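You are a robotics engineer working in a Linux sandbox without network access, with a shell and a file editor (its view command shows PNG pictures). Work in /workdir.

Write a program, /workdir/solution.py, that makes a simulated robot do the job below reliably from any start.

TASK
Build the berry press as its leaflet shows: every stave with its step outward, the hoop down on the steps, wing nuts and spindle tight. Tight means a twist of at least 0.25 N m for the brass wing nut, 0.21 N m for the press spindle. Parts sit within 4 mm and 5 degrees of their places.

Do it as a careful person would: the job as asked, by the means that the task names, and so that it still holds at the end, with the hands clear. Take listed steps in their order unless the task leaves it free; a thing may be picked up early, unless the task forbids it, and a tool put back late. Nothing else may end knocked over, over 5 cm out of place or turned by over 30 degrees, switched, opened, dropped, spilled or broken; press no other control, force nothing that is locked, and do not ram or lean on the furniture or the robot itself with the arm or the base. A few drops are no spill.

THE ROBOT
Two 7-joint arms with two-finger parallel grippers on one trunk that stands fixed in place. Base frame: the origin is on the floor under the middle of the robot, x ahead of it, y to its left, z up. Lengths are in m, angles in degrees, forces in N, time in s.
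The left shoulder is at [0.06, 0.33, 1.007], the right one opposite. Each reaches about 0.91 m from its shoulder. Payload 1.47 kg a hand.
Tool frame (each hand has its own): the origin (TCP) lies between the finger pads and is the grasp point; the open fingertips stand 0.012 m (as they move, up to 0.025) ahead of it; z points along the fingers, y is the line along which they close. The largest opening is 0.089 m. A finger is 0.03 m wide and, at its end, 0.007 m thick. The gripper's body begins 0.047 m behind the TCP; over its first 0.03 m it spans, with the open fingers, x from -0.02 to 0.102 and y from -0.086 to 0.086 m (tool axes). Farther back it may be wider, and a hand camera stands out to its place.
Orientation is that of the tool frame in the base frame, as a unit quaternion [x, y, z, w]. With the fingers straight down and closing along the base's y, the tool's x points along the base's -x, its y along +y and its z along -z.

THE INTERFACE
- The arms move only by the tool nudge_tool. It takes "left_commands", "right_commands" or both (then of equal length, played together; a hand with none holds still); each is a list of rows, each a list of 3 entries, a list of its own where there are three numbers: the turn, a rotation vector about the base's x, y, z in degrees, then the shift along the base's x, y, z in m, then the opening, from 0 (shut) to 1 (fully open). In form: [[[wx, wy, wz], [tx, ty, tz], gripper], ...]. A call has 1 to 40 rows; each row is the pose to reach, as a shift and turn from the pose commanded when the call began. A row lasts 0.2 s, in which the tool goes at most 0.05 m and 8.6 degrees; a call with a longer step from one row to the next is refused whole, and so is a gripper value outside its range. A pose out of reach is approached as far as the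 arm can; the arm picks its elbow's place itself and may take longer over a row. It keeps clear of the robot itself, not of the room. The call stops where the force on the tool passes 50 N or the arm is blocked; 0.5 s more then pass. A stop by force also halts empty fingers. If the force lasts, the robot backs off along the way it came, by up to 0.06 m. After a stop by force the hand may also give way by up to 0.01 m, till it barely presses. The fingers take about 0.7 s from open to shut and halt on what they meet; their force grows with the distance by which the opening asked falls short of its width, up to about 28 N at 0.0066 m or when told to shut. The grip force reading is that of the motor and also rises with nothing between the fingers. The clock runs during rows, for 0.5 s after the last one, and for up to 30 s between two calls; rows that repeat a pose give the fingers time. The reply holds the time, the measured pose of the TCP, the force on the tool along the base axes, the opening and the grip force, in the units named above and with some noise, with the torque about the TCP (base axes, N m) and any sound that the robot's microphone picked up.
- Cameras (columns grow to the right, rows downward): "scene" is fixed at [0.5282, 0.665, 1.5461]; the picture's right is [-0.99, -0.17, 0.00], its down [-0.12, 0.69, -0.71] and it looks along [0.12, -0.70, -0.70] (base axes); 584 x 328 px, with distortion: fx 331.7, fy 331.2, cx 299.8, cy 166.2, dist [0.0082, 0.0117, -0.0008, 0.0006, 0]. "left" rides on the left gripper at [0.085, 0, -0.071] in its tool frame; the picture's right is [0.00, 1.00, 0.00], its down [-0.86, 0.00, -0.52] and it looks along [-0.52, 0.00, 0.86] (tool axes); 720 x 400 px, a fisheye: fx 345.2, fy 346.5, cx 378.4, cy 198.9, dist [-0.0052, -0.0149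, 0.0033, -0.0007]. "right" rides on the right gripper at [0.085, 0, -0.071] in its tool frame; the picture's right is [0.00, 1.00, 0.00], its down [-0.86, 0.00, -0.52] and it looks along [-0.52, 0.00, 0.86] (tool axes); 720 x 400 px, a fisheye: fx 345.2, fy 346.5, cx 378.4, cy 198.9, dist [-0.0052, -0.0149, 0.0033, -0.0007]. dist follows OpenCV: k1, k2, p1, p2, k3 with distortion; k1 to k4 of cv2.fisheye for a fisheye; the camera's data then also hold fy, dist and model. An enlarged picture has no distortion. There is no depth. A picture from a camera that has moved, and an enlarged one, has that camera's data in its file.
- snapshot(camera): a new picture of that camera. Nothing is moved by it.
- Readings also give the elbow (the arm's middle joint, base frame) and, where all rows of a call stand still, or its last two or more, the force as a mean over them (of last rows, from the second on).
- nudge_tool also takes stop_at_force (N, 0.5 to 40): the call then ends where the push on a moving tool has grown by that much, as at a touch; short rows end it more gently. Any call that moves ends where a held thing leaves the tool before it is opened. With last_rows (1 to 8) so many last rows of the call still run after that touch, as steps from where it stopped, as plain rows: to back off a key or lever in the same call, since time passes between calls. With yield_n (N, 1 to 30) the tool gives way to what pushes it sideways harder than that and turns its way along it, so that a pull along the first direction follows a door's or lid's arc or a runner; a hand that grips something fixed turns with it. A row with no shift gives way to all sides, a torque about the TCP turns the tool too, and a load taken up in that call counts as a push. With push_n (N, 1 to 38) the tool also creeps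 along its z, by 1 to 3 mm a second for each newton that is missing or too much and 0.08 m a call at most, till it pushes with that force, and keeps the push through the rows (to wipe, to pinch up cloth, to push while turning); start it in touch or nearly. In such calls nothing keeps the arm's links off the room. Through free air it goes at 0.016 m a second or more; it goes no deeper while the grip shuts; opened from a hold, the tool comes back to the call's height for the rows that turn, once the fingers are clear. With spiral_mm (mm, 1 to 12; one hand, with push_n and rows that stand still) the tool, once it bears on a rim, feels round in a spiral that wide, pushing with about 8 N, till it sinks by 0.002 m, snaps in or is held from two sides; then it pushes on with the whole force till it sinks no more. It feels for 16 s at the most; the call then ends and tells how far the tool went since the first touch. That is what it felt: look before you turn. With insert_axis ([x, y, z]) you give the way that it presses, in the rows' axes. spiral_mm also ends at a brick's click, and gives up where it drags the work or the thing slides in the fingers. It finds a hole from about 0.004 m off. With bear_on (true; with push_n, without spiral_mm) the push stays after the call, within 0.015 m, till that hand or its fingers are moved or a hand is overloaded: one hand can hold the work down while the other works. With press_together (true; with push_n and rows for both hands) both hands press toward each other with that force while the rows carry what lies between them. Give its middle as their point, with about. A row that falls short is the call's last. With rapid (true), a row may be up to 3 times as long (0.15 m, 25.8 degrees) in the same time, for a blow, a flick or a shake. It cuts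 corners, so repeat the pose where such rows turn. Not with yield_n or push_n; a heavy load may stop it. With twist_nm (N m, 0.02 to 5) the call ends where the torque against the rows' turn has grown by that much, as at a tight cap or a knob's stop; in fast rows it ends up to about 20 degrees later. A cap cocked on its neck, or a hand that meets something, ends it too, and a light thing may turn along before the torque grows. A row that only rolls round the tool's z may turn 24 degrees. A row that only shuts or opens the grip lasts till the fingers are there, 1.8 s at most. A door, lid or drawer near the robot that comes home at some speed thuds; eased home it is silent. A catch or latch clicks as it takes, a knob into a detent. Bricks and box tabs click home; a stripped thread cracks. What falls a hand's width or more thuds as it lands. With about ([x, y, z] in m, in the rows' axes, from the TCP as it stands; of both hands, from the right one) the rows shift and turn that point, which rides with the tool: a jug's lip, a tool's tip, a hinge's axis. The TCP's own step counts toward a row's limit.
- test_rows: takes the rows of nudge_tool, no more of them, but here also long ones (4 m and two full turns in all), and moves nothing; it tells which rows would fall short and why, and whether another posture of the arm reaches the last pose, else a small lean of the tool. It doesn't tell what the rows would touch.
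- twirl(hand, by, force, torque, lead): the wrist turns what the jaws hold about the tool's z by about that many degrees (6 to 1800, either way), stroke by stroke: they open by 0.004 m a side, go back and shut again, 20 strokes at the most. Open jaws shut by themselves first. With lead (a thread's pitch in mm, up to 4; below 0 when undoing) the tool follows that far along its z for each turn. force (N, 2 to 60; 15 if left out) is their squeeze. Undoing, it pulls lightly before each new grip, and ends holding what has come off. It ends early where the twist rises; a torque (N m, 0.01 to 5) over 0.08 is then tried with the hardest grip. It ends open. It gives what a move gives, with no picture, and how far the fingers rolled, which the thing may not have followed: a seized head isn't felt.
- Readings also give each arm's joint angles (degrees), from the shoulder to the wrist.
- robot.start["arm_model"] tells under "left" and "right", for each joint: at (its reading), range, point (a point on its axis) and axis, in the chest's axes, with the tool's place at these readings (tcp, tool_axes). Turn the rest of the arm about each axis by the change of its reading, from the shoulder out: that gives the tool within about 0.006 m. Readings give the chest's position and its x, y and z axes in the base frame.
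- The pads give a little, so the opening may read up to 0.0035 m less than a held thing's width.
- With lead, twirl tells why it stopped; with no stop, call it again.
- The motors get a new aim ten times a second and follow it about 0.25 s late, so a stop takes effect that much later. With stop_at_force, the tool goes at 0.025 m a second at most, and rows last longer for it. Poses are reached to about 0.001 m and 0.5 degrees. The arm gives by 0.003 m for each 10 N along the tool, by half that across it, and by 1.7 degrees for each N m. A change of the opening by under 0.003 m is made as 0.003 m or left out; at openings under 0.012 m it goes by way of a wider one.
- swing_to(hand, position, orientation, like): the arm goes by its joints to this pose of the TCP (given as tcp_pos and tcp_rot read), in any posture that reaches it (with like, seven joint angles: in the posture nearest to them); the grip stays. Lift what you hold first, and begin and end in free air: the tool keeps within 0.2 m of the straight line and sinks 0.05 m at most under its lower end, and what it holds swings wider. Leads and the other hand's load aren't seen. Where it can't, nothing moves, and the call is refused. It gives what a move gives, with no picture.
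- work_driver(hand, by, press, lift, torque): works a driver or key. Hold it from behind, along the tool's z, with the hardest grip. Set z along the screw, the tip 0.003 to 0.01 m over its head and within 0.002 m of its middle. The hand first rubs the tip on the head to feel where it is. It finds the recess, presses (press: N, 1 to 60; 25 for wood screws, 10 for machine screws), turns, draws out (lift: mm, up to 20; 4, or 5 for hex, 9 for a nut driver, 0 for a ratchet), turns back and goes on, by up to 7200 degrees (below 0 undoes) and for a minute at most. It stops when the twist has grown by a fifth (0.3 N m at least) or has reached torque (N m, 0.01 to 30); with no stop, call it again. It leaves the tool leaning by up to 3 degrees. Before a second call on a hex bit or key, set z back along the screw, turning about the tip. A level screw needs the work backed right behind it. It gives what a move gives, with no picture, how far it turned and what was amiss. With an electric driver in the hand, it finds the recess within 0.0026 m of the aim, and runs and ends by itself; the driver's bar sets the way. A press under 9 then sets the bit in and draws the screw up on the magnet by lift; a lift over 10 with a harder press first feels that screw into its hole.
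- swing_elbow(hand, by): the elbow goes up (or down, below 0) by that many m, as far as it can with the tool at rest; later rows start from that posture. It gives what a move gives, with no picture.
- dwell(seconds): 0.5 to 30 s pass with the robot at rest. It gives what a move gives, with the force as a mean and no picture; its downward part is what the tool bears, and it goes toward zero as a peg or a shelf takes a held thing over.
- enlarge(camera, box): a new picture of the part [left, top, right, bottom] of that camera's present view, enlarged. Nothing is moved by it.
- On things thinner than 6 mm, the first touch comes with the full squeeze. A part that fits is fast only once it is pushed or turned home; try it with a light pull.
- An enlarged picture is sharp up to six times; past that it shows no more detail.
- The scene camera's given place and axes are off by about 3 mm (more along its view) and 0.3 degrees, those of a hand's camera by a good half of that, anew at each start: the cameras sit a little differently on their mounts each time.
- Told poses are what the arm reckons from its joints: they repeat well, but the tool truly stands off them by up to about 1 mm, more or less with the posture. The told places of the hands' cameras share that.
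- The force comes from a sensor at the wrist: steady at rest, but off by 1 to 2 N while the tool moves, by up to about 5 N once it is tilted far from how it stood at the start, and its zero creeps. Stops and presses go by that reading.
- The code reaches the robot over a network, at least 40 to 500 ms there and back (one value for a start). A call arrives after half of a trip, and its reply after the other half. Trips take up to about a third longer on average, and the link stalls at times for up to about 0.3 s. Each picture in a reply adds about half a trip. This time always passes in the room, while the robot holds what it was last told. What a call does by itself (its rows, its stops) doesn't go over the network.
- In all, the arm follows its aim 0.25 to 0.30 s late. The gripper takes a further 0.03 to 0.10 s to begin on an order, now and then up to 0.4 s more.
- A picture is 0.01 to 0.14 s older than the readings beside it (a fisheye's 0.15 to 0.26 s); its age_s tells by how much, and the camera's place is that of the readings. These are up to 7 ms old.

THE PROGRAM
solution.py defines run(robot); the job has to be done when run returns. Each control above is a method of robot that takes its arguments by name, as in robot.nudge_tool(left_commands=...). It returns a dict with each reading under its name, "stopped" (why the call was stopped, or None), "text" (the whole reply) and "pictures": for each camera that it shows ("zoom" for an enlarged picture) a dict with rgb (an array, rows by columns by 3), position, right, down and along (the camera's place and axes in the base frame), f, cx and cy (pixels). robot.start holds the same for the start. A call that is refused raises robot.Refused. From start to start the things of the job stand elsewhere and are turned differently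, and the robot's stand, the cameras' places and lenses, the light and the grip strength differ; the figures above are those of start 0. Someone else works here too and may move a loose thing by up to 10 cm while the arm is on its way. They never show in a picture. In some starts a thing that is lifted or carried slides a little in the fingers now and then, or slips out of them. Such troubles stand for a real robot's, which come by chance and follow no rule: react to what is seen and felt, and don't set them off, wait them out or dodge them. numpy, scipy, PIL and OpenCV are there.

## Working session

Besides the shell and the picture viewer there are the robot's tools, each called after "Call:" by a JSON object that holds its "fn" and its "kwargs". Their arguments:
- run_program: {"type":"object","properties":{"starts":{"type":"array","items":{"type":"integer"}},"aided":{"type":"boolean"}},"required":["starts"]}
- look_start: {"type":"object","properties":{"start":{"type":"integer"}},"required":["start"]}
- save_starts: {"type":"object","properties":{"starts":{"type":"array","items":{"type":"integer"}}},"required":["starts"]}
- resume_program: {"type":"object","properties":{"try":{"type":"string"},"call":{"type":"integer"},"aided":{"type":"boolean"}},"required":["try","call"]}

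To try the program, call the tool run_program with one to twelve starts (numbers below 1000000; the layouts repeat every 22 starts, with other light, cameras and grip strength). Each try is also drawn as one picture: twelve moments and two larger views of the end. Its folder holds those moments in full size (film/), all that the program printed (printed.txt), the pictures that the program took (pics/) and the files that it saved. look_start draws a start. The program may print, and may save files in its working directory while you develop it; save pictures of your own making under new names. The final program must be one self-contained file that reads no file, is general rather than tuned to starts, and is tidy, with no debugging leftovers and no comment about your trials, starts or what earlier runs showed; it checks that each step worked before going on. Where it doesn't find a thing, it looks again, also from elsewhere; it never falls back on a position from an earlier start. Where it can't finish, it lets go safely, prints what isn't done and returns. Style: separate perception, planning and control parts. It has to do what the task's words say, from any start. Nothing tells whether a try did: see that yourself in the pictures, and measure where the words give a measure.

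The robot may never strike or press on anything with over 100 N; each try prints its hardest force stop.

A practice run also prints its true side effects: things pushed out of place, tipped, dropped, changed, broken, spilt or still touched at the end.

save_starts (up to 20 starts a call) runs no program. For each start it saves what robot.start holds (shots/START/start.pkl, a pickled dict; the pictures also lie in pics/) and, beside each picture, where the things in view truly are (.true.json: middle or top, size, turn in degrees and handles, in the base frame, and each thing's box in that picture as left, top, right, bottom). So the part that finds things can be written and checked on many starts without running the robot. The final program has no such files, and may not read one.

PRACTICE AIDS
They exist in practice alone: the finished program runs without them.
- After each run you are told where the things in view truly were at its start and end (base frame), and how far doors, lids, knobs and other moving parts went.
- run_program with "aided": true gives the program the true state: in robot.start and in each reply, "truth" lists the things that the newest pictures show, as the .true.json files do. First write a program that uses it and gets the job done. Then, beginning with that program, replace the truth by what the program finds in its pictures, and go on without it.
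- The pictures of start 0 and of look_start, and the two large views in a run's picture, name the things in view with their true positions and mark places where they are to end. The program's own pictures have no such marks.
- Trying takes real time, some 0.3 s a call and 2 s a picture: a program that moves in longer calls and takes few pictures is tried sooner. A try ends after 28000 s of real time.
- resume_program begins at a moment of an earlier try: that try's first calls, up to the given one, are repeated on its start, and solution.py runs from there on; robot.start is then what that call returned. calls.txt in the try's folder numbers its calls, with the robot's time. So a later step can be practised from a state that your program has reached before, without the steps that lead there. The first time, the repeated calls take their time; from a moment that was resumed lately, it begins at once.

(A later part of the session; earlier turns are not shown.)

```bash
cd /workdir && cat src/10_geometry.py src/20_kit.py
```

```text
"""Builds the berry press as its leaflet shows.

The file has five parts: geometry and the shapes of the kit, perception, planning, control, and the job itself.
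Lengths are in metres and angles in degrees; a pose is a 4 x 4 matrix.
"""
import collections
import contextlib
import copy
import functools
import itertools

import cv2
import numpy as np
from scipy.spatial import ConvexHull
from scipy.spatial.transform import Rotation

# ======================================================================================================================
# Geometry
# ======================================================================================================================

X, Y, Z = np.eye(3)
MM = 0.001
TABLE = 0.74
norm = np.linalg.norm


def unit(vector):
    return vector / (norm(vector, axis=-1, keepdims=True) + 1e-12)


def turn(vector):
    """Pose that turns about the origin by a rotation vector."""
    pose = np.eye(4)
    pose[:3, :3] = cv2.Rodrigues(np.radians(np.asarray(vector, float)))[0]
    return pose


def shift(vector):
    pose = np.eye(4)
    pose[:3, 3] = vector
    return pose


def frame(origin, y_axis, z_axis):
    """Pose with the given z axis, and its y axis as near to the given one as can be."""
    z_axis = unit(np.asarray(z_axis, float))
    x_axis = unit(np.cross(y_axis, z_axis))
    pose = shift(origin)
    pose[:3, :3] = np.column_stack([x_axis, np.cross(z_axis, x_axis), z_axis])
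    return pose


def inverse(pose):
    back = np.eye(4)
    back[:3, :3] = pose[:3, :3].T
    back[:3, 3] = -pose[:3, 3] @ pose[:3, :3]
    return back


def apply(pose, points):
    return np.asarray(points, float) @ pose[:3, :3].T + pose[:3, 3]


def rotation_between(start, end):
    """Rotation vector, in base axes, that takes one pose's orientation to another's."""
    return Rotation.from_matrix(end[:3, :3] @ start[:3, :3].T).as_rotvec(degrees=True)


def displaced(pose, rotation, offset):
    """The pose turned about its own origin and shifted, both in base axes."""
    moved = turn(rotation) @ pose
    moved[:3, 3] = pose[:3, 3] + offset
    return moved


def interpolate(start, end, step, angle=7.5):
    """Poses from just after `start` up to `end`, no farther apart than the given step and angle."""
    rotation, offset = rotation_between(start, end), end[:3, 3] - start[:3, 3]
    count = int(max(norm(offset) / step, norm(rotation) / angle)) + 1
    return [displaced(start, rotation * k / count, offset * k / count) for k in range(1, count + 1)]


def apart(first, second):
    return norm(first[:3, 3] - second[:3, 3])


def lifted(pose, height):
    return shift(Z * height) @ pose


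def bearing(angle):
    return np.array([np.cos(np.radians(angle)), np.sin(np.radians(angle)), 0.0])


def heading(vector):
    return np.degrees(np.arctan2(vector[1], vector[0]))


def angle_between(first, second):
    return np.degrees(np.arccos(np.clip(unit(first) @ unit(second), -1, 1)))


def wrapped(angle, period=360):
    return (angle + period / 2) % period - period / 2


def ramp(value, zero, one):
    return np.clip((value - zero) / (one - zero), 0, 1)


def levelled(pose):
    """The pose with its z axis set upright."""
    return frame(pose[:3, 3], pose[:3, 1], Z)


def circle(radius, z=0.0, sides=32, phase=0.0):
    angles = np.radians(phase + np.arange(sides) * 360 / sides)
    return np.column_stack([radius * np.cos(angles), radius * np.sin(angles), np.full(sides, z)])


def lathe(*profile):
    """Corners of a round body about the z axis, from (radius, z) pairs."""
    return np.vstack([circle(radius, z) for radius, z in profile])


def cylinder(radius, low, high):
    return lathe((radius, low), (radius, high))


def box(xs, ys, zs):
    return np.array(list(itertools.product(xs, ys, zs)), float)


def wall(inner, outer, low, high, sides, phase=0.0):
    """The convex pieces of a ring about the z axis."""
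    rings = [circle(radius, z, sides, phase) for radius in (inner, outer) for z in (low, high)]
    return [np.vstack([ring[[k - 1, k]] for ring in rings]) for k in range(sides)]


def disc(radius):
    return cv2.getStructuringElement(cv2.MORPH_ELLIPSE, (2 * radius + 1,) * 2)


class Solid:
    """A convex body: its face planes, its edges with the normals on either side, and its surface triangles."""

    def __init__(self, corners):
        hull = ConvexHull(corners)
        self.corners = corners[hull.vertices]
        self.centre = self.corners.mean(0)
        self.radius = norm(self.corners - self.centre, axis=1).max()
        self.planes = hull.equations[np.unique(hull.equations.round(6), axis=0, return_index=True)[1]]
        self.triangles = corners[hull.simplices]
        self.edges = []
        normals = hull.equations[:, :3]
        for face, neighbours in enumerate(hull.neighbors):
            for corner, other in enumerate(neighbours):
                if face < other and normals[face] @ normals[other] < 0.9999:
                    start, end = corners[np.delete(hull.simplices[face], corner)]
                    self.edges.append((start, end, normals[face], normals[other]))

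    def distance(self, points):
        return (points @ self.planes[:, :3].T + self.planes[:, 3]).max(1)

    def hides(self, points, eye, margin):
        """Whether the body, grown by the margin, lies between each point and the eye."""
        at_point = points @ self.planes[:, :3].T + self.planes[:, 3] - margin
        slope = self.planes[:, :3] @ eye + self.planes[:, 3] - margin - at_point
        crossing = -at_point / np.where(slope == 0, 1e-12, slope)
        enter = np.where(slope < 0, crossing, 0).max(1)
        leave = np.where(slope >= 0, crossing, 1).min(1)
        return np.maximum(enter, 0) < np.minimum(leave, 1)


class Shape:
    """A rigid part: convex bodies plus marks, which are closed outlines on a face. Sizes are given in millimetres.

    `points` are spaced along its edges for matching with pictures, `skin` over its surface for keeping clear of it.
    Bodies listed as `plain` take up room but show no edge worth matching.
    """

    def __init__(self, bodies, marks=(), plain=(), spacing=3.0, pores=2.0):
        self.solids = [Solid(np.asarray(corners, float) * MM) for corners in [*bodies, *plain]]
        samples = []
        for solid in self.solids[:len(bodies)]:
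            own = np.vstack([self._sample(*edge, spacing * MM) for edge in solid.edges])
            for other in self.solids:
                if other is not solid:
                    own = own[other.distance(own[:, :3]) > 1e-5]
            samples.append(own)
        for outline, facing in marks:
            samples += [self._sample(start * MM, end * MM, facing, -facing * 0, spacing * MM)
                        for start, end in zip(outline, np.roll(outline, -1, 0))]
        self.points, self.tangents, self.normals, self.other_normals = np.split(np.vstack(samples), 4, axis=1)
        self.sharp = (self.normals * self.other_normals).sum(1) < 0.8
        self.corners = np.vstack([solid.corners for solid in self.solids])
        self.centres = np.array([solid.centre for solid in self.solids])
        self.radii = np.array([solid.radius for solid in self.solids])
        self.middle = (self.corners.min(0) + self.corners.max(0)) / 2
        self.skin = self._cover(pores * MM)

    @staticmethod
    def _sample(start, end, normal, other_normal, spacing):
        count = max(1, int(round(norm(end - start) / spacing)))
        points = start + (np.arange(count)[:, None] + 0.5) / count * (end - start)
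        return np.hstack([points, np.tile([*unit(end - start), *normal, *other_normal], (count, 1))])

    def _cover(self, spacing):
        points = [self.corners]
        for a, b, c in np.vstack([solid.triangles for solid in self.solids]):
            steps = np.linspace(0, 1, int(max(norm(b - a), norm(c - a)) / spacing) + 2)
            u, v = (grid.reshape(-1, 1) for grid in np.meshgrid(steps, steps))
            points.append((a + u * (b - a) + v * (c - a))[(u + v)[:, 0] < 1.001])
        points = np.vstack(points)
        return points[np.unique(np.round(points / spacing) @ [1, 1e3, 1e6], return_index=True)[1]]

    def distance(self, points):
        return np.min([solid.distance(points) for solid in self.solids], axis=0)

    def contains(self, points):
        """Whether any of the points lies inside."""
        near = (points ** 2).sum(1) - 2 * self.centres @ points.T < (self.radii ** 2 - (self.centres ** 2).sum(1))[:, None]
        return any((solid.distance(points[within]) < 0).any() for solid, within in zip(self.solids, near))

    def outline(self, eye):
        """Which edge points make a contour or a crease for an eye in the part's frame."""
        sight = eye - self.points
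        first, second = (self.normals * sight).sum(1) > 0, (self.other_normals * sight).sum(1) > 0
        seen = np.flatnonzero((first != second) | (self.sharp & first))
        return seen[~self.hides(self.points[seen], eye, -0.05 * MM)]

    def hides(self, points, eye, margin):
        hidden = np.zeros(len(points), bool)
        toward = self.centres - eye
        along = toward @ unit(points - eye).T
        in_line = (toward ** 2).sum(1)[:, None] - along ** 2 < (self.radii[:, None] + 2 * abs(margin)) ** 2
        for k in np.flatnonzero(in_line.any(1)):
            near = in_line[k] & ~hidden
            if near.any() and self.solids[k].distance(eye[None])[0] > margin:
                hidden[near] = self.solids[k].hides(points[near], eye, margin)
        return hidden


# ======================================================================================================================
# The kit and the gripper (the shapes are given in millimetres)
# ======================================================================================================================

class Kind:
    """A kind of part.

    `paint` maps a colour to points inside the part that show it. `rests` are the turns from upright to the ways in
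    which it can lie. It looks the same every `period` degrees about its z axis (0: it is round). Each of its `grips`
    is the point between the pads, the line along which they close, the part's width there, and a cost.
    """

    def __init__(self, name, shape, paint, period=360, rests=(), grips=(), flips=False):
        self.name, self.shape, self.period = name, shape, period
        self.paint = {colour: np.asarray(points, float) * MM for colour, points in paint.items()}
        self.rests = [self._resting(turn(rotation)) for rotation in [Z * 0, *rests]]
        self.twins = [turn(Z * angle) for angle in range(0, 360, period or 30)]
        if flips:
            self.twins += [shift(2 * shape.middle) @ turn(X * 180) @ twin for twin in self.twins]
        self.grips = [(np.asarray(point, float) * MM, line, width * MM, cost) for point, line, width, cost in grips]

    def _resting(self, turned):
        middle = apply(turned, self.shape.middle)
        return shift([-middle[0], -middle[1], TABLE - apply(turned, self.shape.corners)[:, 2].min()]) @ turned


def dotted(start, end, count=6):
    return np.linspace(start, end, count)


def pan_kind():
    """Origin on the table under its middle; the rods stand on the x axis, the spout points along -y."""
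    corner = 1 / np.cos(np.radians(15))
    dish = [cylinder(99, 0, 12), *wall(58.3 * corner, 80.6 * corner, 12, 37.7, 12), *wall(96, 100, 12, 29.3, 15, 90)]
    lugs = [box((side * 94, side * 125.6), (-13.5, 13.5), (6, 27.9)) for side in (-1, 1)]
    rods = [cylinder(4, 27.9, 147) + X * side * 112 for side in (-1, 1)]
    threads = [lathe((3.7, 147), (3.7, 169.8), (2.8, 171)) + X * side * 112 for side in (-1, 1)]
    spout = np.vstack([box((-21, 21), [-92], (6, 28)), box((-11, 11), [-119], (6, 17))])
    wedge = np.array([[63.3, -2.7, 37.7], [77.7, -6.5, 37.7], [77.7, 6.5, 37.7], [63.3, 2.7, 37.7]])
    marks = [circle(radius * corner, 37.7, 12) for radius in (58.3, 80.6)] + [circle(radius, 29.3, 30, 90) for radius in (94.8, 99.2)]
    marks += [apply(turn(Z * angle), wedge) for angle in range(0, 360, 30)]
    shape = Shape([*lugs, *threads], [(mark, Z) for mark in marks], [*dish, spout, *rods], spacing=4)
    return Kind("pan", shape, {"red": [*circle(90, 25, 12), *box((-5, 0, 5), (-106, -110, -114), [15])]},
                grips=[(bearing(angle) * 69.4 + Z * 30, bearing(angle), 22.5, 0) for angle in range(15, 360, 30)])


def stave_kind():
    """Origin in the middle of its foot; the step faces +y."""
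    upper = np.vstack([box((-12.5, 12.5), (-7, 1), (83, 93)), box((-12.5, 12.5), (-7, -3.5), [105])])
    return Kind("stave", Shape([box((-12.5, 12.5), (-7, 7), (0, 83)), upper]), {"wood": dotted([0, 0, 35], [0, -4, 98])},
                rests=[X * 90, X * -90, Y * 90, Y * -90],
                grips=[([0, 0, 71], Y, 14, 0), ([0, 0, 52], Y, 14, 1.5), ([0, 0, 71], X, 25, 2), ([0, 0, 52], X, 25, 2.5)])


def rack_kind():
    return Kind("rack", Shape([box((-55, 55), (-70, 70), (0, 23.5))], spacing=4), {"wood": box((-48, 0, 48), (-62, 0, 62), [21])}, 180)


def hoop_kind():
    marks = [(circle(radius, z, 96), facing) for radius in (72, 74.5) for z, facing in ((16, Z), (0, -Z))]
    shape = Shape([], marks, wall(72.5, 75, 0.2, 15.8, 24, 7.5), spacing=5)
    return Kind("hoop", shape, {"steel": circle(73.2, 15.5, 24)}, 0, grips=[([73.2, 0, 12], X, 4, 0)])


def plate_kind():
    shape = Shape([cylinder(56.8, 0, 14), cylinder(22, 14, 18), cylinder(12, 18, 51.7)])
    return Kind("plate", shape, {"red": dotted(Z * 18, Z * 50), "wood": circle(42, 13, 10)}, 0, [X * 140],
                [(Z * 34, Y, 24, 0), (Z * 46, Y, 24, 0.8)])


def tube_kind():
    shape = Shape([cylinder(8.85, 0, 101)], [(circle(5.6, 101, 24), Z), (circle(5.6, 0, 24), -Z)])
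    return Kind("tube", shape, {"black": dotted(Z * 8, Z * 93, 8)}, 0, [X * 90], [(Z * 72, Y, 18, 0), (Z * 88, Y, 18, 0.8)], flips=True)


def board_kind():
    shape = Shape([box((-145, 145), (-28, 28), (0, 10)), cylinder(16, 10, 48) + X * 110.5], [(circle(7.7, 48, 16) + X * 110.5, Z)], spacing=4)
    return Kind("board", shape, {"wood": box((-135, -70, 0, 70, 135), (-19, 19), [9])})


def beam_kind():
    """Origin in the middle of its underside, its length along x."""
    marks = [(circle(8.7, 28, 24), Z), *((circle(4.65, 22, 16) + X * side * 112, Z) for side in (-1, 1))]
    shape = Shape([box((-127.8, 127.8), (-16, 16), (0, 22)), cylinder(14.8, 22, 28)], marks, spacing=4)
    paint = {"wood": box((-122, -90, -50, 50, 90, 122), (-7, 7), [18]), "brass": circle(12, 27, 8)}
    return Kind("beam", shape, paint, 180, [X * 90, Y * 177], [(Z * 13, Y, 32, 0), (Z * 14, Z, 28, 2)])


def nut_kind():
    """Origin in the middle of its seat, the wings along x."""
    wing = [(8, 3), (19, 8), (22.7, 16), (21.2, 23), (15.2, 23), (8, 13)]
    wings = [[(side * x, y, z) for x, z in wing for y in (-2, 2)] for side in (-1, 1)]
    shape = Shape([cylinder(9.9, 0, 13), *wings], [(circle(4.15, 13, 16), Z), (circle(4.15, 0, 16), -Z)], spacing=1.5)
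    return Kind("wing nut", shape, {"brass": [*circle(7, 8, 6), *box((-18, -14, 14, 18), [0], [15])]}, 180, [X * 108],
                [(Z * 8.5, Y, 20, 0), (Z * 16, X, 45.5, 1.5)])


def spindle_kind():
    """Origin under its head, the shaft down the z axis, the tommy bar along x."""
    tommy = cylinder(5, -29, 29)[:, ::-1] + Z * 18
    pin = lathe((5.8, -30), (5.8, -80), (3.8, -83))
    shape = Shape([cylinder(11.8, 0, 25.5), tommy, cylinder(6.7, -30, 0), pin], spacing=2)
    paint = {"red": box((-6, 6), [0], (5, 12, 20)), "steel": [*dotted(Z * -35, Z * -76), *box((-25, -18, 18, 25), [0], [18])]}
    grips = [(Z * 16, Y, 23.6, 0), *((Z * -22, bearing(angle), 13.6, 0) for angle in (0, -15, 15)), (Z * -48, X, 11.6, 2)]
    return Kind("spindle", shape, paint, 180, [X * 88, X * 180], grips)


PAN, STAVE, RACK, HOOP, PLATE = pan_kind(), stave_kind(), rack_kind(), hoop_kind(), plate_kind()
TUBE, BOARD, BEAM, NUT, SPINDLE = tube_kind(), board_kind(), beam_kind(), nut_kind(), spindle_kind()
PARTS_LIST = {PAN: 1, STAVE: 12, HOOP: 1, PLATE: 1, TUBE: 2, BEAM: 1, NUT: 2, SPINDLE: 1}
BOARD_TOP, RACK_TOP, PAN_TOP = 10 * MM, 23.5 * MM, 37.7 * MM
RODS = box((-112, 112), [0], [0]) * MM
POCKET_RADIUS = 69.3 * MM
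RACK_SLOTS = box((-28, 28), (-48, 0, 48), [7.7]) * MM

Seat = collections.namedtuple("Seat", "name kind pose entry gap", defaults=[0.0])
Thread = collections.namedtuple("Thread", "pitch twist")
THREADS = {NUT: Thread(1.25 * MM, 0.25), SPINDLE: Thread(2 * MM, 0.21)}


def leaflet_seats():
    """Where each part goes in the pan's frame, in the leaflet's order.

    A part first meets the press at `entry` above its place, and is let go at `gap` above it.
    """
    pockets = [turn(Z * (15 + 30 * k)) @ shift([0, POCKET_RADIUS, 0.0165]) for k in range(12)]
    return [*(Seat(f"stave {k + 1}", STAVE, pose, 0.0215) for k, pose in enumerate(pockets)),
            Seat("hoop", HOOP, shift(Z * 0.0995), 0.03, 0.022),
            Seat("plate", PLATE, shift(Z * 0.0165), 0.105, 0.012),
            *(Seat(f"tube {k + 1}", TUBE, shift(rod + Z * 0.028), 0.143, 0.02) for k, rod in enumerate(RODS)),
            Seat("beam", BEAM, shift(Z * 0.129), 0.042),
            *(Seat(f"wing nut {k + 1}", NUT, shift(rod + Z * 0.151), 0.02, 0.008) for k, rod in enumerate(RODS)),
            Seat("spindle", SPINDLE, shift(Z * 0.157), 0.083, 0.048)]


def sits(part, place, leeway=0.0):
    """Whether a part is in its place, or no more than `leeway` above it."""
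    local = inverse(place) @ part.pose
    offset = apply(local, part.shape.middle) - part.shape.middle
    upright = abs(local[2, 2]) if part.kind is TUBE else local[2, 2]
    facing = part.kind is not STAVE or local[1, 1] > 0.98
    return norm(offset[:2]) < 4 * MM and -5 * MM < offset[2] < 3.5 * MM + leeway and upright > np.cos(np.radians(5)) and facing


def fingertips_shape():
    """The lines that the open fingers show to their own camera, in the tool frame."""
    lines = [[(16.7, 51.4, 5), (16.7, 51.4, -30)], [(15.2, 46.5, 10.5), (15.2, 50.5, 10.5)],
             [(10, 44.4, 11), (-10, 44.4, 11)], [(-14.3, 44.4, 5), (-14.3, 44.4, -22)]]
    return Shape([], [(np.array(line) * [1, side, 1], -Z) for line in lines for side in (-1, 1)], [cylinder(1, -99, -98)], spacing=2)


def fingertip(width):
    """How far the fingertips stand ahead of the tool's origin at an opening."""
    return np.sqrt(0.0547 ** 2 - (width / 2 - 0.009) ** 2) - 0.0297


@functools.cache
def gripper_shape(opening):
    """The gripper with its camera in the tool frame, at an opening in whole millimetres."""
    half, tip = opening / 2, fingertip(opening * MM) / MM
    knuckle = min(half + 52, 86)
    finger = [np.vstack([box((-16, 16), (half, half + 7), (tip - 46, tip - 2.5)), box((-13.5, 13.5), (half, half + 7), [tip])]),
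              box((-10, 10), (half + 6, half + 12.5), (tip - 46, tip - 11)),
              np.vstack([box((-16, 16), (half, half + 16), (tip - 42, tip - 54)), box((-16, 16), (12, 28), [-47])]),
              np.vstack([box((-10, 10), [half + 16], [tip - 44]), box((-7, 7), [knuckle], (tip - 68, tip - 86)), box((-10, 10), [30], [-75])])]
    sections = [(-45, 19, 46), (-55, 22, 53), (-100, 29, 52), (-145, 37, 48)]
    body = np.vstack([box((-x * a, x * a), (-y * b, y * b), [z]) for z, x, y in sections for a, b in ((1, 0.75), (0.55, 1))])
    stalk = np.vstack([box((78, 96), (-6, 6), [-92]), box([30], (-6, 6), (-118, -136))])
    fittings = [box((-57, -25), (-22, 22), (-120, -81)), box((76, 106), (-14, 14), (-98, -65)), stalk, cylinder(44, -280, -145)]
    return Shape([part * [1, side, 1] for part in finger for side in (-1, 1)], plain=[body, *fittings], spacing=4, pores=5)
```

```bash
cd /workdir && cat src/30_perception.py
```

```text
# ======================================================================================================================
# Perception
# ======================================================================================================================

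class Thing:
    """A shape with the pose at which it is believed to be."""

    def __init__(self, kind, pose, shape=None):
        self.kind, self.pose, self.shape = kind, pose, shape or kind.shape
        self.likeness = 0.0

    @property
    def middle(self):
        return apply(self.pose, self.shape.middle)


class View:
    """An enlarged (undistorted) picture. `mount` corrects the told camera pose; `fingers` hide part of it."""

    def __init__(self, picture, mount, fingers=()):
        self.rgb = picture["rgb"]
        self.told = frame(picture["position"], picture["down"], picture["along"])
        self.pose = self.told @ mount
        self.focal = picture["f"]
        self.centre = np.array([picture["cx"], picture["cy"]]) - 0.5
        self.fingers = list(fingers)
        smooth = cv2.GaussianBlur(self.rgb.astype(np.float32), (0, 0), 0.8)
        self.tone = np.log(smooth + 0.25 * smooth.mean() + 1)

    @property
    def eye(self):
        return self.pose[:3, 3]

    def clear(self):
        """1 where the picture is not taken up by the fingers, else 0."""
        return self.beside(self.fingers, 4)

    def beside(self, things, margin):
        """1 where the picture is more than `margin` pixels away from the things, else 0."""
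        mask = np.ones(self.rgb.shape[:2], np.uint8)
        for thing in things:
            for solid in thing.shape.solids:
                corners = apply(thing.pose, solid.corners)
                if ((corners - self.eye) @ self.pose[:3, 2]).min() > 10 * MM:
                    cv2.fillConvexPoly(mask, cv2.convexHull(self.project(corners).astype(np.int32)), 0)
        return cv2.erode(mask, None, iterations=margin)

    def hues(self):
        """Logarithmic lightness against the whole picture, and redness and yellowness against the grey fingers."""
        red, green, blue = cv2.split(np.log(cv2.blur(self.rgb, (3, 3)).astype(np.float32) + 8))
        light, redness, yellowness = (red + green) / 2, red - green, green - blue
        grey = cv2.dilate(self.clear, None, iterations=14) == 0
        return light - np.median(light[self.clear > 0]), redness - np.median(redness[grey]), yellowness - np.median(yellowness[grey])

    def colours(self):
        """For each colour of the kit, how much each pixel looks like it, in per cent."""
        light, redness, yellowness = self.hues()
        brass = ramp(yellowness - redness, 0.25, 0.45) * ramp(redness, -0.22, -0.14)
        shares = {"red": ramp(redness - yellowness, 0.06, 0.2), "brass": brass,
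                  "wood": ramp(yellowness, 0.08, 0.16) * ramp(redness + yellowness, 0.24, 0.34) * (1 - brass) * ramp(light, -0.9, -0.5),
                  "steel": ramp(np.abs(redness + 0.05) + np.abs(yellowness + 0.04), 0.29, 0.15) * ramp(light, -0.6, -0.1),
                  "black": ramp(light, -0.1, -0.45) * ramp(np.abs(redness - yellowness), 0.3, 0.15)}
        return {colour: (100 * share).astype(np.uint8) for colour, share in shares.items()}

    def project(self, points):
        local = apply(inverse(self.pose), points)
        return local[..., :2] / np.maximum(local[..., 2:], 1e-3) * self.focal + self.centre

    def covers(self, pixels, border=4):
        return ((pixels >= border) & (pixels < np.array(self.rgb.shape[1::-1]) - border)).all(-1)

    def hidden(self, points, things, margin=0.7 * MM):
        hidden = np.zeros(len(points), bool)
        for thing in things:
            back = inverse(thing.pose)
            hidden |= thing.shape.hides(apply(back, points), apply(back, self.eye), margin)
        return hidden

    def edges_of(self, thing, others):
        """Indices of the thing's edge points that this picture shows."""
        index = thing.shape.outline(apply(inverse(thing.pose), self.eye))
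        points = apply(thing.pose, thing.shape.points[index])
        end_on = np.abs((unit(points - self.eye) * (thing.shape.tangents[index] @ thing.pose[:3, :3].T)).sum(1)) > 0.985
        others = [other for other in [*others, *self.fingers] if other is not thing]
        return index[self.covers(self.project(points)) & ~end_on & ~self.hidden(points, others)]


def sample_image(image, pixels):
    pixels = pixels.astype(np.float32)
    return cv2.remap(image, pixels[..., 0], pixels[..., 1], cv2.INTER_LINEAR, borderMode=cv2.BORDER_REPLICATE)


class EdgeMatch:
    """For each visible edge point of a thing, the strongest picture edges within reach across it."""

    CHOICES = 4
    FAINTEST = 0.022

    def __init__(self, view, thing, others, reach):
        self.view = view
        index = view.edges_of(thing, others)
        self.points = thing.shape.points[index]
        if not len(index):
            return
        points = apply(thing.pose, self.points)
        pixels = view.project(points)
        along = unit(view.project(points + MM * thing.shape.tangents[index] @ thing.pose[:3, :3].T) - pixels)
        self.across = along[:, ::-1] * [1, -1]
        self.scale = view.focal / max(50 * MM, np.median((points - view.eye) @ view.pose[:3, 2]))
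        half = int(max(3, reach * self.scale)) + 2
        offsets = np.arange(-half, half + 1.0)
        line = pixels[:, None] + offsets[:, None] * self.across[:, None]
        profile = np.mean([sample_image(view.tone, line + step * along[:, None]) for step in (-3, -1.5, 0, 1.5, 3)], 0)
        slope = norm(profile[:, 2:] - profile[:, :-2], axis=2) / 2
        before, here, after = slope[:, :-2], slope[:, 1:-1], slope[:, 2:]
        peak = np.where((here > before) & (here >= after) & (here > self.FAINTEST), here, 0)
        place = offsets[2:-2] + 0.5 * (before - after) / np.minimum(before - 2 * here + after, -1e-9)
        best = np.argsort(-peak, axis=1)[:, :self.CHOICES]
        peak = np.take_along_axis(peak, best, 1)
        self.strength = peak / (peak + 0.08)
        self.places = np.where(peak > 0, np.take_along_axis(place, best, 1), 0) + (pixels * self.across).sum(1)[:, None]

    def misses(self, pose, width):
        """Signed distance from each point to its likeliest edge, and how far that edge can be trusted."""
        here = (self.view.project(apply(pose, self.points)) * self.across).sum(1)
        miss = (self.places - here[:, None]) / self.scale
        trust = self.strength * np.exp(-0.5 * (miss / max(width, 0.7 / self.scale)) ** 2)
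        best = np.arange(len(miss)), trust.argmax(1)
        return miss[best], trust[best]

    def gradient(self, pose):
        """The points in the base frame, and the direction in which moving each lessens its miss."""
        points = apply(pose, self.points)
        local = apply(inverse(self.view.pose), points)
        sideways = np.column_stack([self.across, -(self.across * local[:, :2]).sum(1) / local[:, 2]])
        return points, sideways * (self.view.focal / self.scale / local[:, 2:]) @ self.view.pose[:3, :3].T


def match_edges(thing, views, others, reach):
    matches = [EdgeMatch(view, thing, others, reach) for view in views]
    return [match for match in matches if len(match.points)]


def agreement(thing, views, others=(), width=0.5 * MM):
    """How well the pictures bear out the thing's edges, from 0 to 1."""
    trust = [match.misses(thing.pose, width)[1] for match in match_edges(thing, views, others, 3 * width)]
    return float(np.minimum(np.concatenate(trust) / 0.5, 1).mean()) if sum(map(len, trust)) > 15 else 0.0


def fit_pose(thing, views, others=(), reach=4 * MM, slack=(10, 10, 10, 10, 10, 10), pivot=None, finest=0.25 * MM):
    """Moves the thing till its edges lie on those in the pictures; returns their agreement.

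    `slack` tells how far it may be off: in millimetres along, then in degrees about, the axes of the pivot.
    """
    pivot = shift(thing.middle) if pivot is None else pivot
    start = inverse(pivot) @ thing.pose
    stiffness = np.diag(1 / np.concatenate([np.array(slack[:3]) * MM, np.radians(slack[3:])]) ** 2)
    change = np.zeros(6)
    width = reach / 2
    while True:
        matches = match_edges(thing, views, others, 2.5 * width)
        for _ in range(6):
            curvature, pull = stiffness.copy(), -stiffness @ change
            for match in matches:
                miss, trust = match.misses(thing.pose, width)
                points, gradient = match.gradient(thing.pose)
                lever = np.cross(points - apply(pivot, change[:3]), gradient)
                jacobian = np.hstack([gradient @ pivot[:3, :3], lever @ pivot[:3, :3]])
                weighted = jacobian.T * trust / (4 * width) ** 2
                curvature += weighted @ jacobian
                pull += weighted @ miss
            change += np.linalg.solve(curvature, pull)
            thing.pose = pivot @ shift(change[:3]) @ turn(np.degrees(change[3:])) @ start
        if width <= finest * 1.01:
            return agreement(thing, views, others)
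        width = max(finest, width / 2)


def best_fit(thing, poses, views, others, slack, pivot=None):
    """Fits the thing from the most promising of many poses; returns its agreement with the pictures."""
    others = [other for other in others if other is not thing]
    trials = sorted((Thing(thing.kind, pose) for pose in poses), key=lambda trial: -agreement(trial, views, others, 1.5 * MM))[:4]
    scores = [fit_pose(trial, views, others, 4 * MM, slack, pivot) for trial in trials]
    thing.pose = trials[np.argmax(scores)].pose
    return max(scores)


def refit(thing, views, others):
    """Corrects the pose of a thing at rest; returns its agreement with the pictures."""
    standing = abs(thing.pose[2, 2]) > 0.9995
    slack = (4, 4, 0.5, 0.2, 0.2, 4) if standing else (4, 4, 1.5, 5, 5, 5)
    rolls = np.arange(-3, 4) * (4 if standing else 8) if thing.kind.period else [0]
    return best_fit(thing, [thing.pose @ turn(Z * roll) for roll in rolls], views, others, slack)


def pinched(shape, hold):
    """A pose in the tool frame, shifted so that the pads meet the shape evenly, and the width between them."""
    x, y, z = apply(hold, shape.skin).T
    y = y[(np.abs(x) < 15 * MM) & (np.abs(z) < 24 * MM) & (np.abs(y) < 30 * MM)]
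    return (shift(-Y * (y.min() + y.max()) / 2) @ hold, np.ptp(y)) if len(y) else (hold, np.inf)


def fit_held(thing, tool, opening, views, others):
    """Corrects the pose of a thing between the fingers, in which it may have slid or swung; returns its agreement."""
    pads, hold = shift(Z * 0.015), inverse(tool) @ thing.pose
    score = fit_pose(thing, views, others, 3 * MM, (0.5, 0.3, 2, 0.3, 1, 0.3), tool @ pads)
    if min(agreement(thing, [view], others) for view in views) > 0.75:
        return score
    slides = [length * unit(-tool[2, :3] * [1, 0, 1]) + X * aside for length, aside, _ in box(range(-6, 34, 3), (-4, 0, 4), [0]) * MM]
    swings = [*(Y * angle for angle in (0, -30, -18, -10, -4, 4, 10, 18, 30)), X * 6, X * -6]
    holds = [pinched(thing.shape, pads @ turn(swing) @ shift(slide) @ inverse(pads) @ hold) for slide in slides for swing in swings]
    poses = [thing.pose, *(tool @ hold for hold, width in holds if abs(width - opening) < 6.5 * MM)]
    moved = Thing(thing.kind, thing.pose)
    rival = best_fit(moved, poses, views, [other for other in others if other is not thing], (3, 2, 3, 3, 5, 1), tool @ pads)
    if rival > score + 0.05:
        thing.pose, score = moved.pose, rival
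    return score


def fit_seated(thing, place, leeway, views, others):
    """Finds a thing that has settled in its place or up to `leeway` above it, maybe turned; returns its agreement."""
    base = frame(place[:3, 3], thing.pose[:3, 1], Z)
    yaws = range(0, 180, 12) if thing.kind in THREADS else [0]
    poses = [lifted(base, height) @ turn(Z * yaw) for height in np.arange(0, leeway, 4 * MM) for yaw in yaws]
    if thing.kind is HOOP:
        poses += [lifted(base, 1.3 * MM * lean) @ turn(bearing(angle) * lean) for lean in (4, 8) for angle in range(0, 360, 45)]
    lean = 0.4 if thing.kind in THREADS else 1
    return best_fit(thing, poses, views, others, (0.6, 0.6, 2, lean, lean, 6), place)


def align(view, landmark, others):
    """Corrects the pose of a view so that it shows a landmark where that is known to be; returns their agreement."""
    seen = Thing(landmark.kind, landmark.pose)
    poses = [shift(view.pose[:3, :3] @ offset) @ landmark.pose for offset in box((-3, 0, 3), (-3, 0, 3), [0]) * MM]
    score = best_fit(seen, poses, [view], [other for other in others if other is not landmark], (3, 3, 0.5, 0.1, 0.1, 0.2),
                     frame(landmark.middle, view.pose[:3, 1], view.pose[:3, 2]))
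    view.pose = landmark.pose @ inverse(seen.pose) @ view.pose
    return score


def camera_mount(views):
    """The correction to the told pose of a hand's camera, from where the open fingers show in its views."""
    told = inverse(views[0].fingers[0].pose) @ views[0].told
    views = [copy.copy(view) for view in views]
    for view in views:
        view.pose, view.fingers = told, []
    tips = Thing(None, np.eye(4), fingertips_shape())
    fit_pose(tips, views, reach=6 * MM, slack=(5, 5, 5, 0.05, 0.05, 0.05), finest=0.15 * MM)
    return inverse(tips.pose @ told) @ told
```

```bash
cd /workdir && cat src/32_search.py src/40_arm.py
```

```text
class Patch:
    """A rectangle of the table, divided into square cells."""

    def __init__(self, low, high, cell):
        self.low, self.cell = np.array(low[:2], float), cell
        self.size = tuple(2 * np.ceil((np.array(high[:2]) - self.low) / cell / 2).astype(int))

    def points(self, z):
        cells = np.moveaxis(np.indices(self.size), 0, -1)
        return np.dstack([self.low + cells * self.cell, np.full(self.size, z)])

    def cells(self, points):
        cells = np.clip(np.rint((points[..., :2] - self.low) / self.cell), 0, np.array(self.size) - 1).astype(int)
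        return cells[..., 0], cells[..., 1]

    def flattened(self, view, image, z):
        """An image of the view as it would lie on the level z."""
        back = inverse(view.pose)
        plane = np.column_stack([back[:3, 1] * self.cell, back[:3, 0] * self.cell, apply(back, [*self.low, z])])
        lens = np.array([[view.focal, 0, view.centre[0]], [0, view.focal, view.centre[1]], [0, 0, 1]])
        return cv2.warpPerspective(image, lens @ plane, self.size[::-1], flags=cv2.INTER_LINEAR | cv2.WARP_INVERSE_MAP)


class Search:
    """Finds parts in a patch by sliding their level edges and their colours over the views, each at its own height."""

    DIRECTIONS = 8
    LAYER = 3 * MM
    BORDER = 76

    def __init__(self, views, low, high, ground=None):
        self.views, self.patch = views, Patch(np.maximum(low[:2], WORK_AREA[0]), high, MM)
        self.on_table = ground.inland[ground.PATCH.cells(self.patch.points(0)[::2, ::2])] > 0 if ground else True
        self.layers = {}

    def _mean(self, measure, level):
        """A measure of the views, averaged over those that show each spot of a level, in cells of 2 mm."""
        total, count = 0, 0.3
        for view in self.views:
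            flatten = functools.partial(self.patch.flattened, view, z=TABLE + level * self.LAYER)
            seen = cv2.erode(flatten(view.clear), None, iterations=2)[::2, ::2]
            total += np.array([cv2.dilate(image, None)[::2, ::2] * seen for image in measure(view, flatten)])
            count += seen.astype(np.float32)
        return np.pad(total / count, ((0, 0), (self.BORDER,) * 2, (self.BORDER,) * 2))

    def _edges(self, level):
        def directed(view, flatten):
            tone = flatten(view.tone)
            dx, dy = (cv2.Sobel(tone, cv2.CV_32F, *order, scale=1 / 8) for order in ((0, 1), (1, 0)))
            doubled = [cv2.transform(product, np.ones((1, 3))) for product in (dx * dx - dy * dy, 2 * dx * dy)]
            power = cv2.magnitude(*doubled)
            direction = np.rint(cv2.phase(*doubled) * self.DIRECTIONS / (2 * np.pi)).astype(np.uint8) % self.DIRECTIONS
            strength = power / (power + 0.04 ** 2)
            return [strength * (direction == k) for k in range(self.DIRECTIONS)]

        if level not in self.layers:
            edges = self._mean(directed, level)
            edges = np.maximum(edges, 0.7 * np.maximum(np.roll(edges, 1, 0), np.roll(edges, -1, 0)))
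            self.layers[level] = np.rint(100 * edges - 60 * edges.mean(0)).astype(np.int8)
        return self.layers[level]

    def _colour(self, colour, level):
        return self._mean(lambda view, flatten: [flatten(view.colours[colour]).astype(np.float32)], level)[0].astype(np.int8)

    def _levels(self, points, coarseness=1):
        return np.rint((points[:, 2] - TABLE) / self.LAYER / coarseness).astype(int) * coarseness

    def _slide(self, images, points, yaw):
        rows, columns = np.array(self.patch.size) // 2
        total = np.zeros((rows, columns), np.int16)
        for image, (row, column, _) in zip(images, np.rint(apply(turn(Z * yaw), points) / (2 * MM)).astype(int) + self.BORDER):
            total += image[row:row + rows, column:column + columns]
        return total / np.float32(100 * len(points))

    def guesses(self, kind, rest, count):
        """The likeliest poses, with scores, of a part that rests in the given way."""
        shape = kind.shape
        index = shape.outline(apply(inverse(rest), [0.003, 0.002, 3]))
        index = index[np.abs(shape.tangents[index] @ rest[2, :3]) < 0.7]
        index = np.random.default_rng(0).permutation(index)[:90]
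        points, normals = apply(rest, shape.points[index]), heading(rest[:3, :3] @ shape.tangents[index].T) + 90
        edges = [self._edges(level) for level in self._levels(points)]
        colour_layer = functools.cache(self._colour)
        paint = [([colour_layer(colour, level) for level in self._levels(apply(rest, dots), 2)], apply(rest, dots))
                 for colour, dots in kind.paint.items()]
        period = kind.period if abs(rest[2, 2]) > 0.99 else 360
        best, best_yaw = np.zeros((2, *np.array(self.patch.size) // 2), np.float32)
        for yaw in np.linspace(0, period, int(np.radians(period) * norm(points[:, :2], axis=1).max() / (5 * MM)) + 1, endpoint=False):
            directions = np.rint((normals + yaw) * self.DIRECTIONS / 180).astype(int) % self.DIRECTIONS
            score = self._slide([layer[direction] for layer, direction in zip(edges, directions)], points, yaw)
            for images, dots in paint:
                score *= self._slide(images, dots, yaw)
            best_yaw[score > best] = yaw
            best = np.maximum(best, score)
        peaks = np.argwhere((best == cv2.dilate(best, np.ones((7, 7)))) & (best > 0.03) & self.on_table)
        peaks = peaks[np.argsort(-best[tuple(peaks.T)])[:count]]
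        return [(best[tuple(peak)], shift([*self.patch.low + 2 * MM * peak, 0]) @ turn(Z * best_yaw[tuple(peak)]) @ rest) for peak in peaks]

    def find(self, kind, others, count=1, rests=None, heights=(0,)):
        """Up to `count` parts of a kind that are none of the other things, the surest first."""
        guesses = [guess for rest in rests or kind.rests for height in heights for guess in self.guesses(kind, lifted(rest, height), count + 5)]
        things = [Thing(kind, pose) for _, pose in sorted(guesses, key=lambda guess: -guess[0])]
        things = [thing for thing in things if not overlaps(thing, others)][:4 * count + 6]
        for thing in things:
            lean = 0.1 if thing.pose[2, 2] > 0.999 else 8
            fit_pose(thing, self.views, others, slack=(5, 5, 4, lean, lean, 8), finest=0.5 * MM)
            thing.likeness = likeness(thing, self.views, others)
        found = []
        for thing in sorted(things, key=lambda thing: -thing.likeness):
            if thing.likeness > LEAST_LIKENESS and not overlaps(thing, found):
                found.append(thing)
        return found[:count]


LEAST_LIKENESS = 0.33
LEAST_AGREEMENT = 0.5
WORK_AREA = (0.44, -0.6), (1.0, 0.52)


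def overlaps(thing, others):
    """Whether a good part of the thing would lie inside the others."""
    points = apply(thing.pose, np.vstack(list(thing.kind.paint.values())))
    return any((other.shape.distance(apply(inverse(other.pose), points)) < 0).mean() > 0.3
               or other.kind is thing.kind and norm((other.middle - thing.middle)[:2]) < 14 * MM
               for other in others if other is not thing)


def likeness(thing, views, others):
    """How well the views bear out both the edges and the colours of a thing, from 0 to 1."""
    others = [other for other in others if other is not thing]
    shares = []
    for colour, points in thing.kind.paint.items():
        points, samples = apply(thing.pose, points), [[0]]
        for view in views:
            pixels = view.project(points)
            pixels = np.rint(pixels[view.covers(pixels) & ~view.hidden(points, [*others, *view.fingers])]).astype(int)
            samples.append(view.colours[colour][pixels[:, 1], pixels[:, 0]])
        shares.append(np.concatenate(samples).mean())
    return agreement(thing, views, others, 0.7 * MM) * min(1, min(shares) / 0.8)


class Ground:
    """Where the table is, and how high the things on it stand that are no part of the kit."""

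    PATCH = Patch((0.3, -0.75), (1.1, 0.65), 4 * MM)

    def __init__(self, views, things):
        seen, bare, white = np.zeros((3, *self.PATCH.size))
        kit = np.zeros(self.PATCH.size, np.uint8)
        for thing in things:
            kit[self.PATCH.cells(thing.middle)] = 1
        kit = self._hull(kit)
        for view in views:
            visible = self.PATCH.flattened(view, view.clear * view.beside(things, 9), TABLE) > 0
            hues = self.PATCH.flattened(view, cv2.blur(cv2.merge(view.hues()), (5, 5)), TABLE)
            if (visible & kit).any():
                light, redness, yellowness = cv2.split(hues - np.median(hues[visible & kit], 0))
                seen += visible
                bare += visible & (np.hypot(redness, yellowness) < 0.1) & (light > -0.9) & (light < 0.25)
                white += visible & (light > 0.25) & (redness + yellowness < -0.2)
        wood = cv2.morphologyEx(((bare > 0.6 * seen) | kit).astype(np.uint8), cv2.MORPH_OPEN, disc(5))
        labels = cv2.connectedComponents(wood)[1]
        table = self._hull(labels == np.bincount(labels[kit]).argmax())
        self.inland = cv2.distanceTransform(table.astype(np.uint8), cv2.DIST_L2, 5) * self.PATCH.cell
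        clutter = cv2.morphologyEx((bare < 0.2 * seen).astype(np.uint8) * table, cv2.MORPH_OPEN, disc(2))
        sheets = cv2.morphologyEx((white > 0.7 * seen).astype(np.uint8), cv2.MORPH_OPEN, disc(1))
        sheets = cv2.morphologyEx(cv2.morphologyEx(sheets, cv2.MORPH_CLOSE, disc(10)), cv2.MORPH_OPEN, np.ones((2, 15)))
        self.heights = TABLE + np.maximum(0.025 * clutter, self._leaning(sheets * cv2.dilate(table.astype(np.uint8), disc(8))))

    @staticmethod
    def _hull(mask):
        return cv2.fillConvexPoly(np.zeros(mask.shape, np.uint8), cv2.convexHull(cv2.findNonZero(mask.astype(np.uint8))), 1) > 0

    def _leaning(self, sheets):
        """Heights of leaflets that stand on their near edges and lean away from the robot."""
        behind = np.cumsum(np.maximum.accumulate(sheets * (self.PATCH.points(0)[..., 0] > 0.65)), 0) * self.PATCH.cell
        return np.minimum(2.5 * behind, 0.27)

    def from_edge(self, points):
        """How far inside the table's edge the outermost of the points lies."""
        return self.inland[self.PATCH.cells(np.asarray(points))].min()


def staves_in(rack, views, others):
    """The staves that stand in a rack, each turned the way that its step shows."""
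    staves = [Thing(STAVE, levelled(rack.pose) @ shift(slot)) for slot in RACK_SLOTS]
    for stave in staves * 2:
        around = [other for other in [*others, rack, *staves] if other is not stave]
        ways = [Thing(STAVE, stave.pose @ turn(Z * angle)) for angle in (0, 180)]
        for way in ways:
            fit_pose(way, views, around, 2 * MM, (1, 1, 0.5, 0.3, 0.3, 1), finest=0.5 * MM)
            way.likeness = likeness(way, views, around)
        best = max(ways, key=lambda way: way.likeness)
        stave.pose, stave.likeness = best.pose, best.likeness
    return staves


def find_kit(views):
    """The things of the kit that overhead views show."""
    search, things = Search(views, *WORK_AREA), []
    for kind in (PAN, HOOP, PLATE, BEAM):
        things += search.find(kind, things, rests=kind.rests[:1])
    racks = [(rack, staves_in(rack, views, things)) for rack in search.find(RACK, things, 3)]
    for rack, staves in sorted(racks, key=lambda pair: -sum(stave.likeness for stave in pair[1]))[:2]:
        things += [rack, *(stave for stave in staves if stave.likeness > LEAST_LIKENESS)]
    things += search.find(BOARD, things)
    things += search.find(TUBE, things, 2, TUBE.rests[:1], [BOARD_TOP])
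    things += search.find(SPINDLE, things, 1, SPINDLE.rests[1:2], [0, 0.7 * BOARD_TOP])
    things += search.find(NUT, things, 2, heights=[0, BOARD_TOP])
    for kind, count in missing_from(things).items():
        things += search.find(kind, things, count, heights=[0, BOARD_TOP])
    return things


def missing_from(things):
    short = {kind: count - sum(thing.kind is kind for thing in things) for kind, count in PARTS_LIST.items()}
    return {kind: count for kind, count in short.items() if count > 0}


def well_shown(thing, views, others):
    """Whether one of the views would show most of a thing."""
    return any(len(view.edges_of(thing, others)) > 0.6 * len(thing.shape.outline(apply(inverse(thing.pose), view.eye))) for view in views)


def track(search, movable, things, wanted):
    """Brings the movable things in a search's views up to date; returns whether the wanted one was among them."""
    views, doubtful = search.views, []
    for thing in sorted(movable, key=lambda thing: thing.kind in PARTS_LIST):
        if thing is not wanted and not well_shown(thing, views, things):
            continue
        before = thing.pose
        thing.likeness = max(2 * refit(thing, views, things) - 0.9, likeness(thing, views, things))
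        if thing.likeness < LEAST_LIKENESS:
            thing.pose = before
        if thing.kind not in PARTS_LIST:
            if thing.likeness < LEAST_LIKENESS:
                adopt(thing, search.find(thing.kind, [other for other in things if other is not thing]))
            for rider in (other for other in movable if other.kind in PARTS_LIST):
                if thing.shape.distance(apply(inverse(before) @ rider.pose, rider.shape.corners)).min() < 2 * MM:
                    rider.pose = thing.pose @ inverse(before) @ rider.pose
        elif thing.likeness < 0.55:
            doubtful.append(thing)
    sure = [thing for thing in things if thing not in doubtful]
    for thing in sorted(doubtful, key=lambda thing: -thing.likeness):
        if thing is wanted or thing.likeness < LEAST_LIKENESS:
            adopt(thing, search.find(thing.kind, sure, rests=thing.kind.rests[:1], heights=[0, BOARD_TOP]))
            adopt(thing, search.find(thing.kind, sure, heights=[0, BOARD_TOP, RACK_TOP, PAN_TOP]))
        sure.append(thing)
    return wanted.likeness > LEAST_LIKENESS


def adopt(thing, finds):
    """Gives a thing the pose of a find that is clearly more like it."""
    for find in finds:
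        if find.likeness > max(thing.likeness, LEAST_LIKENESS) + 0.1:
            thing.pose, thing.likeness = find.pose, find.likeness


# ======================================================================================================================
# Planning
# ======================================================================================================================

def turns(axis, angles):
    """Rotation matrices about one axis."""
    return Rotation.from_rotvec(np.outer(angles, axis), degrees=True).as_matrix()


def tool_pose(position, yaw=0.0, tilt=0.0):
    """Fingers down and the camera toward the given bearing; a tilt swings the fingers that way, too."""
    return shift(position) @ turn(Z * yaw) @ turn(-Y * tilt) @ turn(X * 180)


class Posture:
    def __init__(self, joints, strain, elbow, wrist):
        self.joints, self.strain, self.elbow, self.wrist = joints, strain, elbow, wrist


class Arm:
    """The kinematics of one arm."""

    UPPER = np.array([0.0525, 0, 0.293])
    FORE = np.array([-0.0775, 0, 0.3425])
    HAND = np.array([-0.076, 0, 0.2468])
    ROLLS = np.arange(-168.0, 169, 4)
    UNROLL = turns(Z, -ROLLS - 180)
    STRAIGHT = 22.9
    LEAST_BEND = 17

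    def __init__(self, side, chest):
        self.sign = 1 if side == "left" else -1
        self.shoulder = np.asarray(chest) + [0.06, 0.33 * self.sign, 0]

    def pose(self, joints):
        """The tool pose at the given joint angles."""
        first, second, third, elbow, twist, nod, roll = (turn(Y * angle if k % 2 else -Z * self.sign * angle) for k, angle in enumerate(joints))
        wrist = shift(self.shoulder) @ first @ second @ third @ shift(self.UPPER) @ elbow @ shift(self.FORE)
        return wrist @ twist @ nod @ shift(self.HAND) @ roll @ turn(Z * 180)

    def posture(self, pose, roll=None):
        """The easiest elbow-up posture for a tool pose, if need be with the last joint near `roll`; None if out of reach."""
        hands = pose[:3, :3] @ self.UNROLL
        reach = pose[:3, 3] - hands @ self.HAND - self.shoulder
        length, toward = norm(reach, axis=1), unit(reach)
        upper, fore = norm(self.UPPER), norm(self.FORE)
        bend = np.degrees(np.arccos(np.clip((length ** 2 - upper ** 2 - fore ** 2) / (2 * upper * fore), -1, 1)))
        if bend.max() < self.LEAST_BEND:
            return None
        unbend = turns(Y, -bend - self.STRAIGHT)
        sine, _, cosine = unit(unbend @ self.UPPER + self.FORE).T
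        hinge = hands[:, :, 1]
        along = (hinge * toward).sum(1)
        across = unit(hinge - along[:, None] * toward)
        share = -cosine * along / (np.abs(sine) * np.sqrt(1 - along ** 2) + 1e-9)
        possible = (np.abs(share) < 1) & (bend > self.LEAST_BEND) & (bend < 145)
        if roll is not None:
            possible &= np.abs(-self.sign * self.ROLLS - roll) < 70
        best = None
        for branch in (-1, 1):
            swivel = share[:, None] * across + branch * np.sqrt(np.abs(1 - share ** 2))[:, None] * np.cross(toward, across)
            forearm = cosine[:, None] * toward + np.abs(sine)[:, None] * swivel
            under = (toward - cosine[:, None] * forearm) / sine[:, None]
            elbow_axis = np.cross(forearm, under)
            twist = np.degrees(np.arctan2(-(hinge * under).sum(1), (hinge * elbow_axis).sum(1)))
            nod = np.degrees(np.arctan2(-(hands[:, :, 0] * forearm).sum(1), (hands[:, :, 2] * forearm).sum(1)))
            lean = np.degrees(np.arccos(np.clip((elbow_axis * unit(np.cross(Z, toward))).sum(1), -1, 1)))
            strain = ((lean / 50) ** 2 + (twist / 90) ** 2 + (self.ROLLS / 150) ** 4 + (20 / (bend + 1e-6)) ** 3
                      + (twist / 45) ** 2 * np.exp(-(nod / 20) ** 2) + 3 * ramp(nod, 25, 0))
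            strain[~possible | (lean > 75) | (np.abs(twist) > 140) | (nod < -85) | (nod > 160)] = np.inf
            k = strain.argmin()
            if strain[k] < (best.strain if best else np.inf):
                upper_arm = np.column_stack([under[k], elbow_axis[k], forearm[k]]) @ unbend[k]
                joints = np.array([*self._shoulder_angles(upper_arm), bend[k] + self.STRAIGHT, twist[k], nod[k], self.ROLLS[k]])
                joints[::2] *= -self.sign
                best = Posture(joints, strain[k], self.shoulder + upper_arm @ self.UPPER, self.shoulder + reach[k])
        return best

    def inward(self, pose):
        return unit((self.shoulder + 0.4 * X - pose[:3, 3]) * [1, 1, 0])

    def reaches(self, pose):
        return bool(self.posture(pose) or self.posture(shift(self.inward(pose) * 4 * MM) @ pose))

    def within_reach(self, pose):
        """The pose, drawn in toward the shoulder as far as it takes to reach it."""
        return next(filter(self.posture, (shift(self.inward(pose) * pull) @ pose for pull in np.arange(0, 0.3, 0.004))), pose)

    def leaned_into_reach(self, pose, depth):
        """The pose, leaned toward the shoulder about a point `depth` under it as far as it takes to reach it."""
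        pivot, axis = shift(pose[:3, 3] - Z * depth), np.cross(Z, unit((self.shoulder - pose[:3, 3]) * [1, 1, 0]))
        return next(filter(self.posture, (pivot @ turn(axis * lean) @ inverse(pivot) @ pose for lean in np.arange(0, 20, 0.7))), pose)

    @staticmethod
    def _shoulder_angles(upper_arm):
        first, third = heading(upper_arm[:, 2]), heading(upper_arm[2] * [-1, 1, 0])
        second = angle_between(upper_arm[:, 2], Z)
        if abs(first) + abs(third) > 180:
            return wrapped(first + 180), -second, wrapped(third + 180)
        return first, second, third


def easiest(arms, poses):
    """The arm, and the one of the tool poses, at which there is the least strain."""
    def strain(choice):
        postures = [choice[0].posture(lifted(choice[1], height)) for height in (0, 0.05)]
        return sum(posture.strain if posture else 100 for posture in postures)

    return min(itertools.product(arms, poses), key=strain)
```

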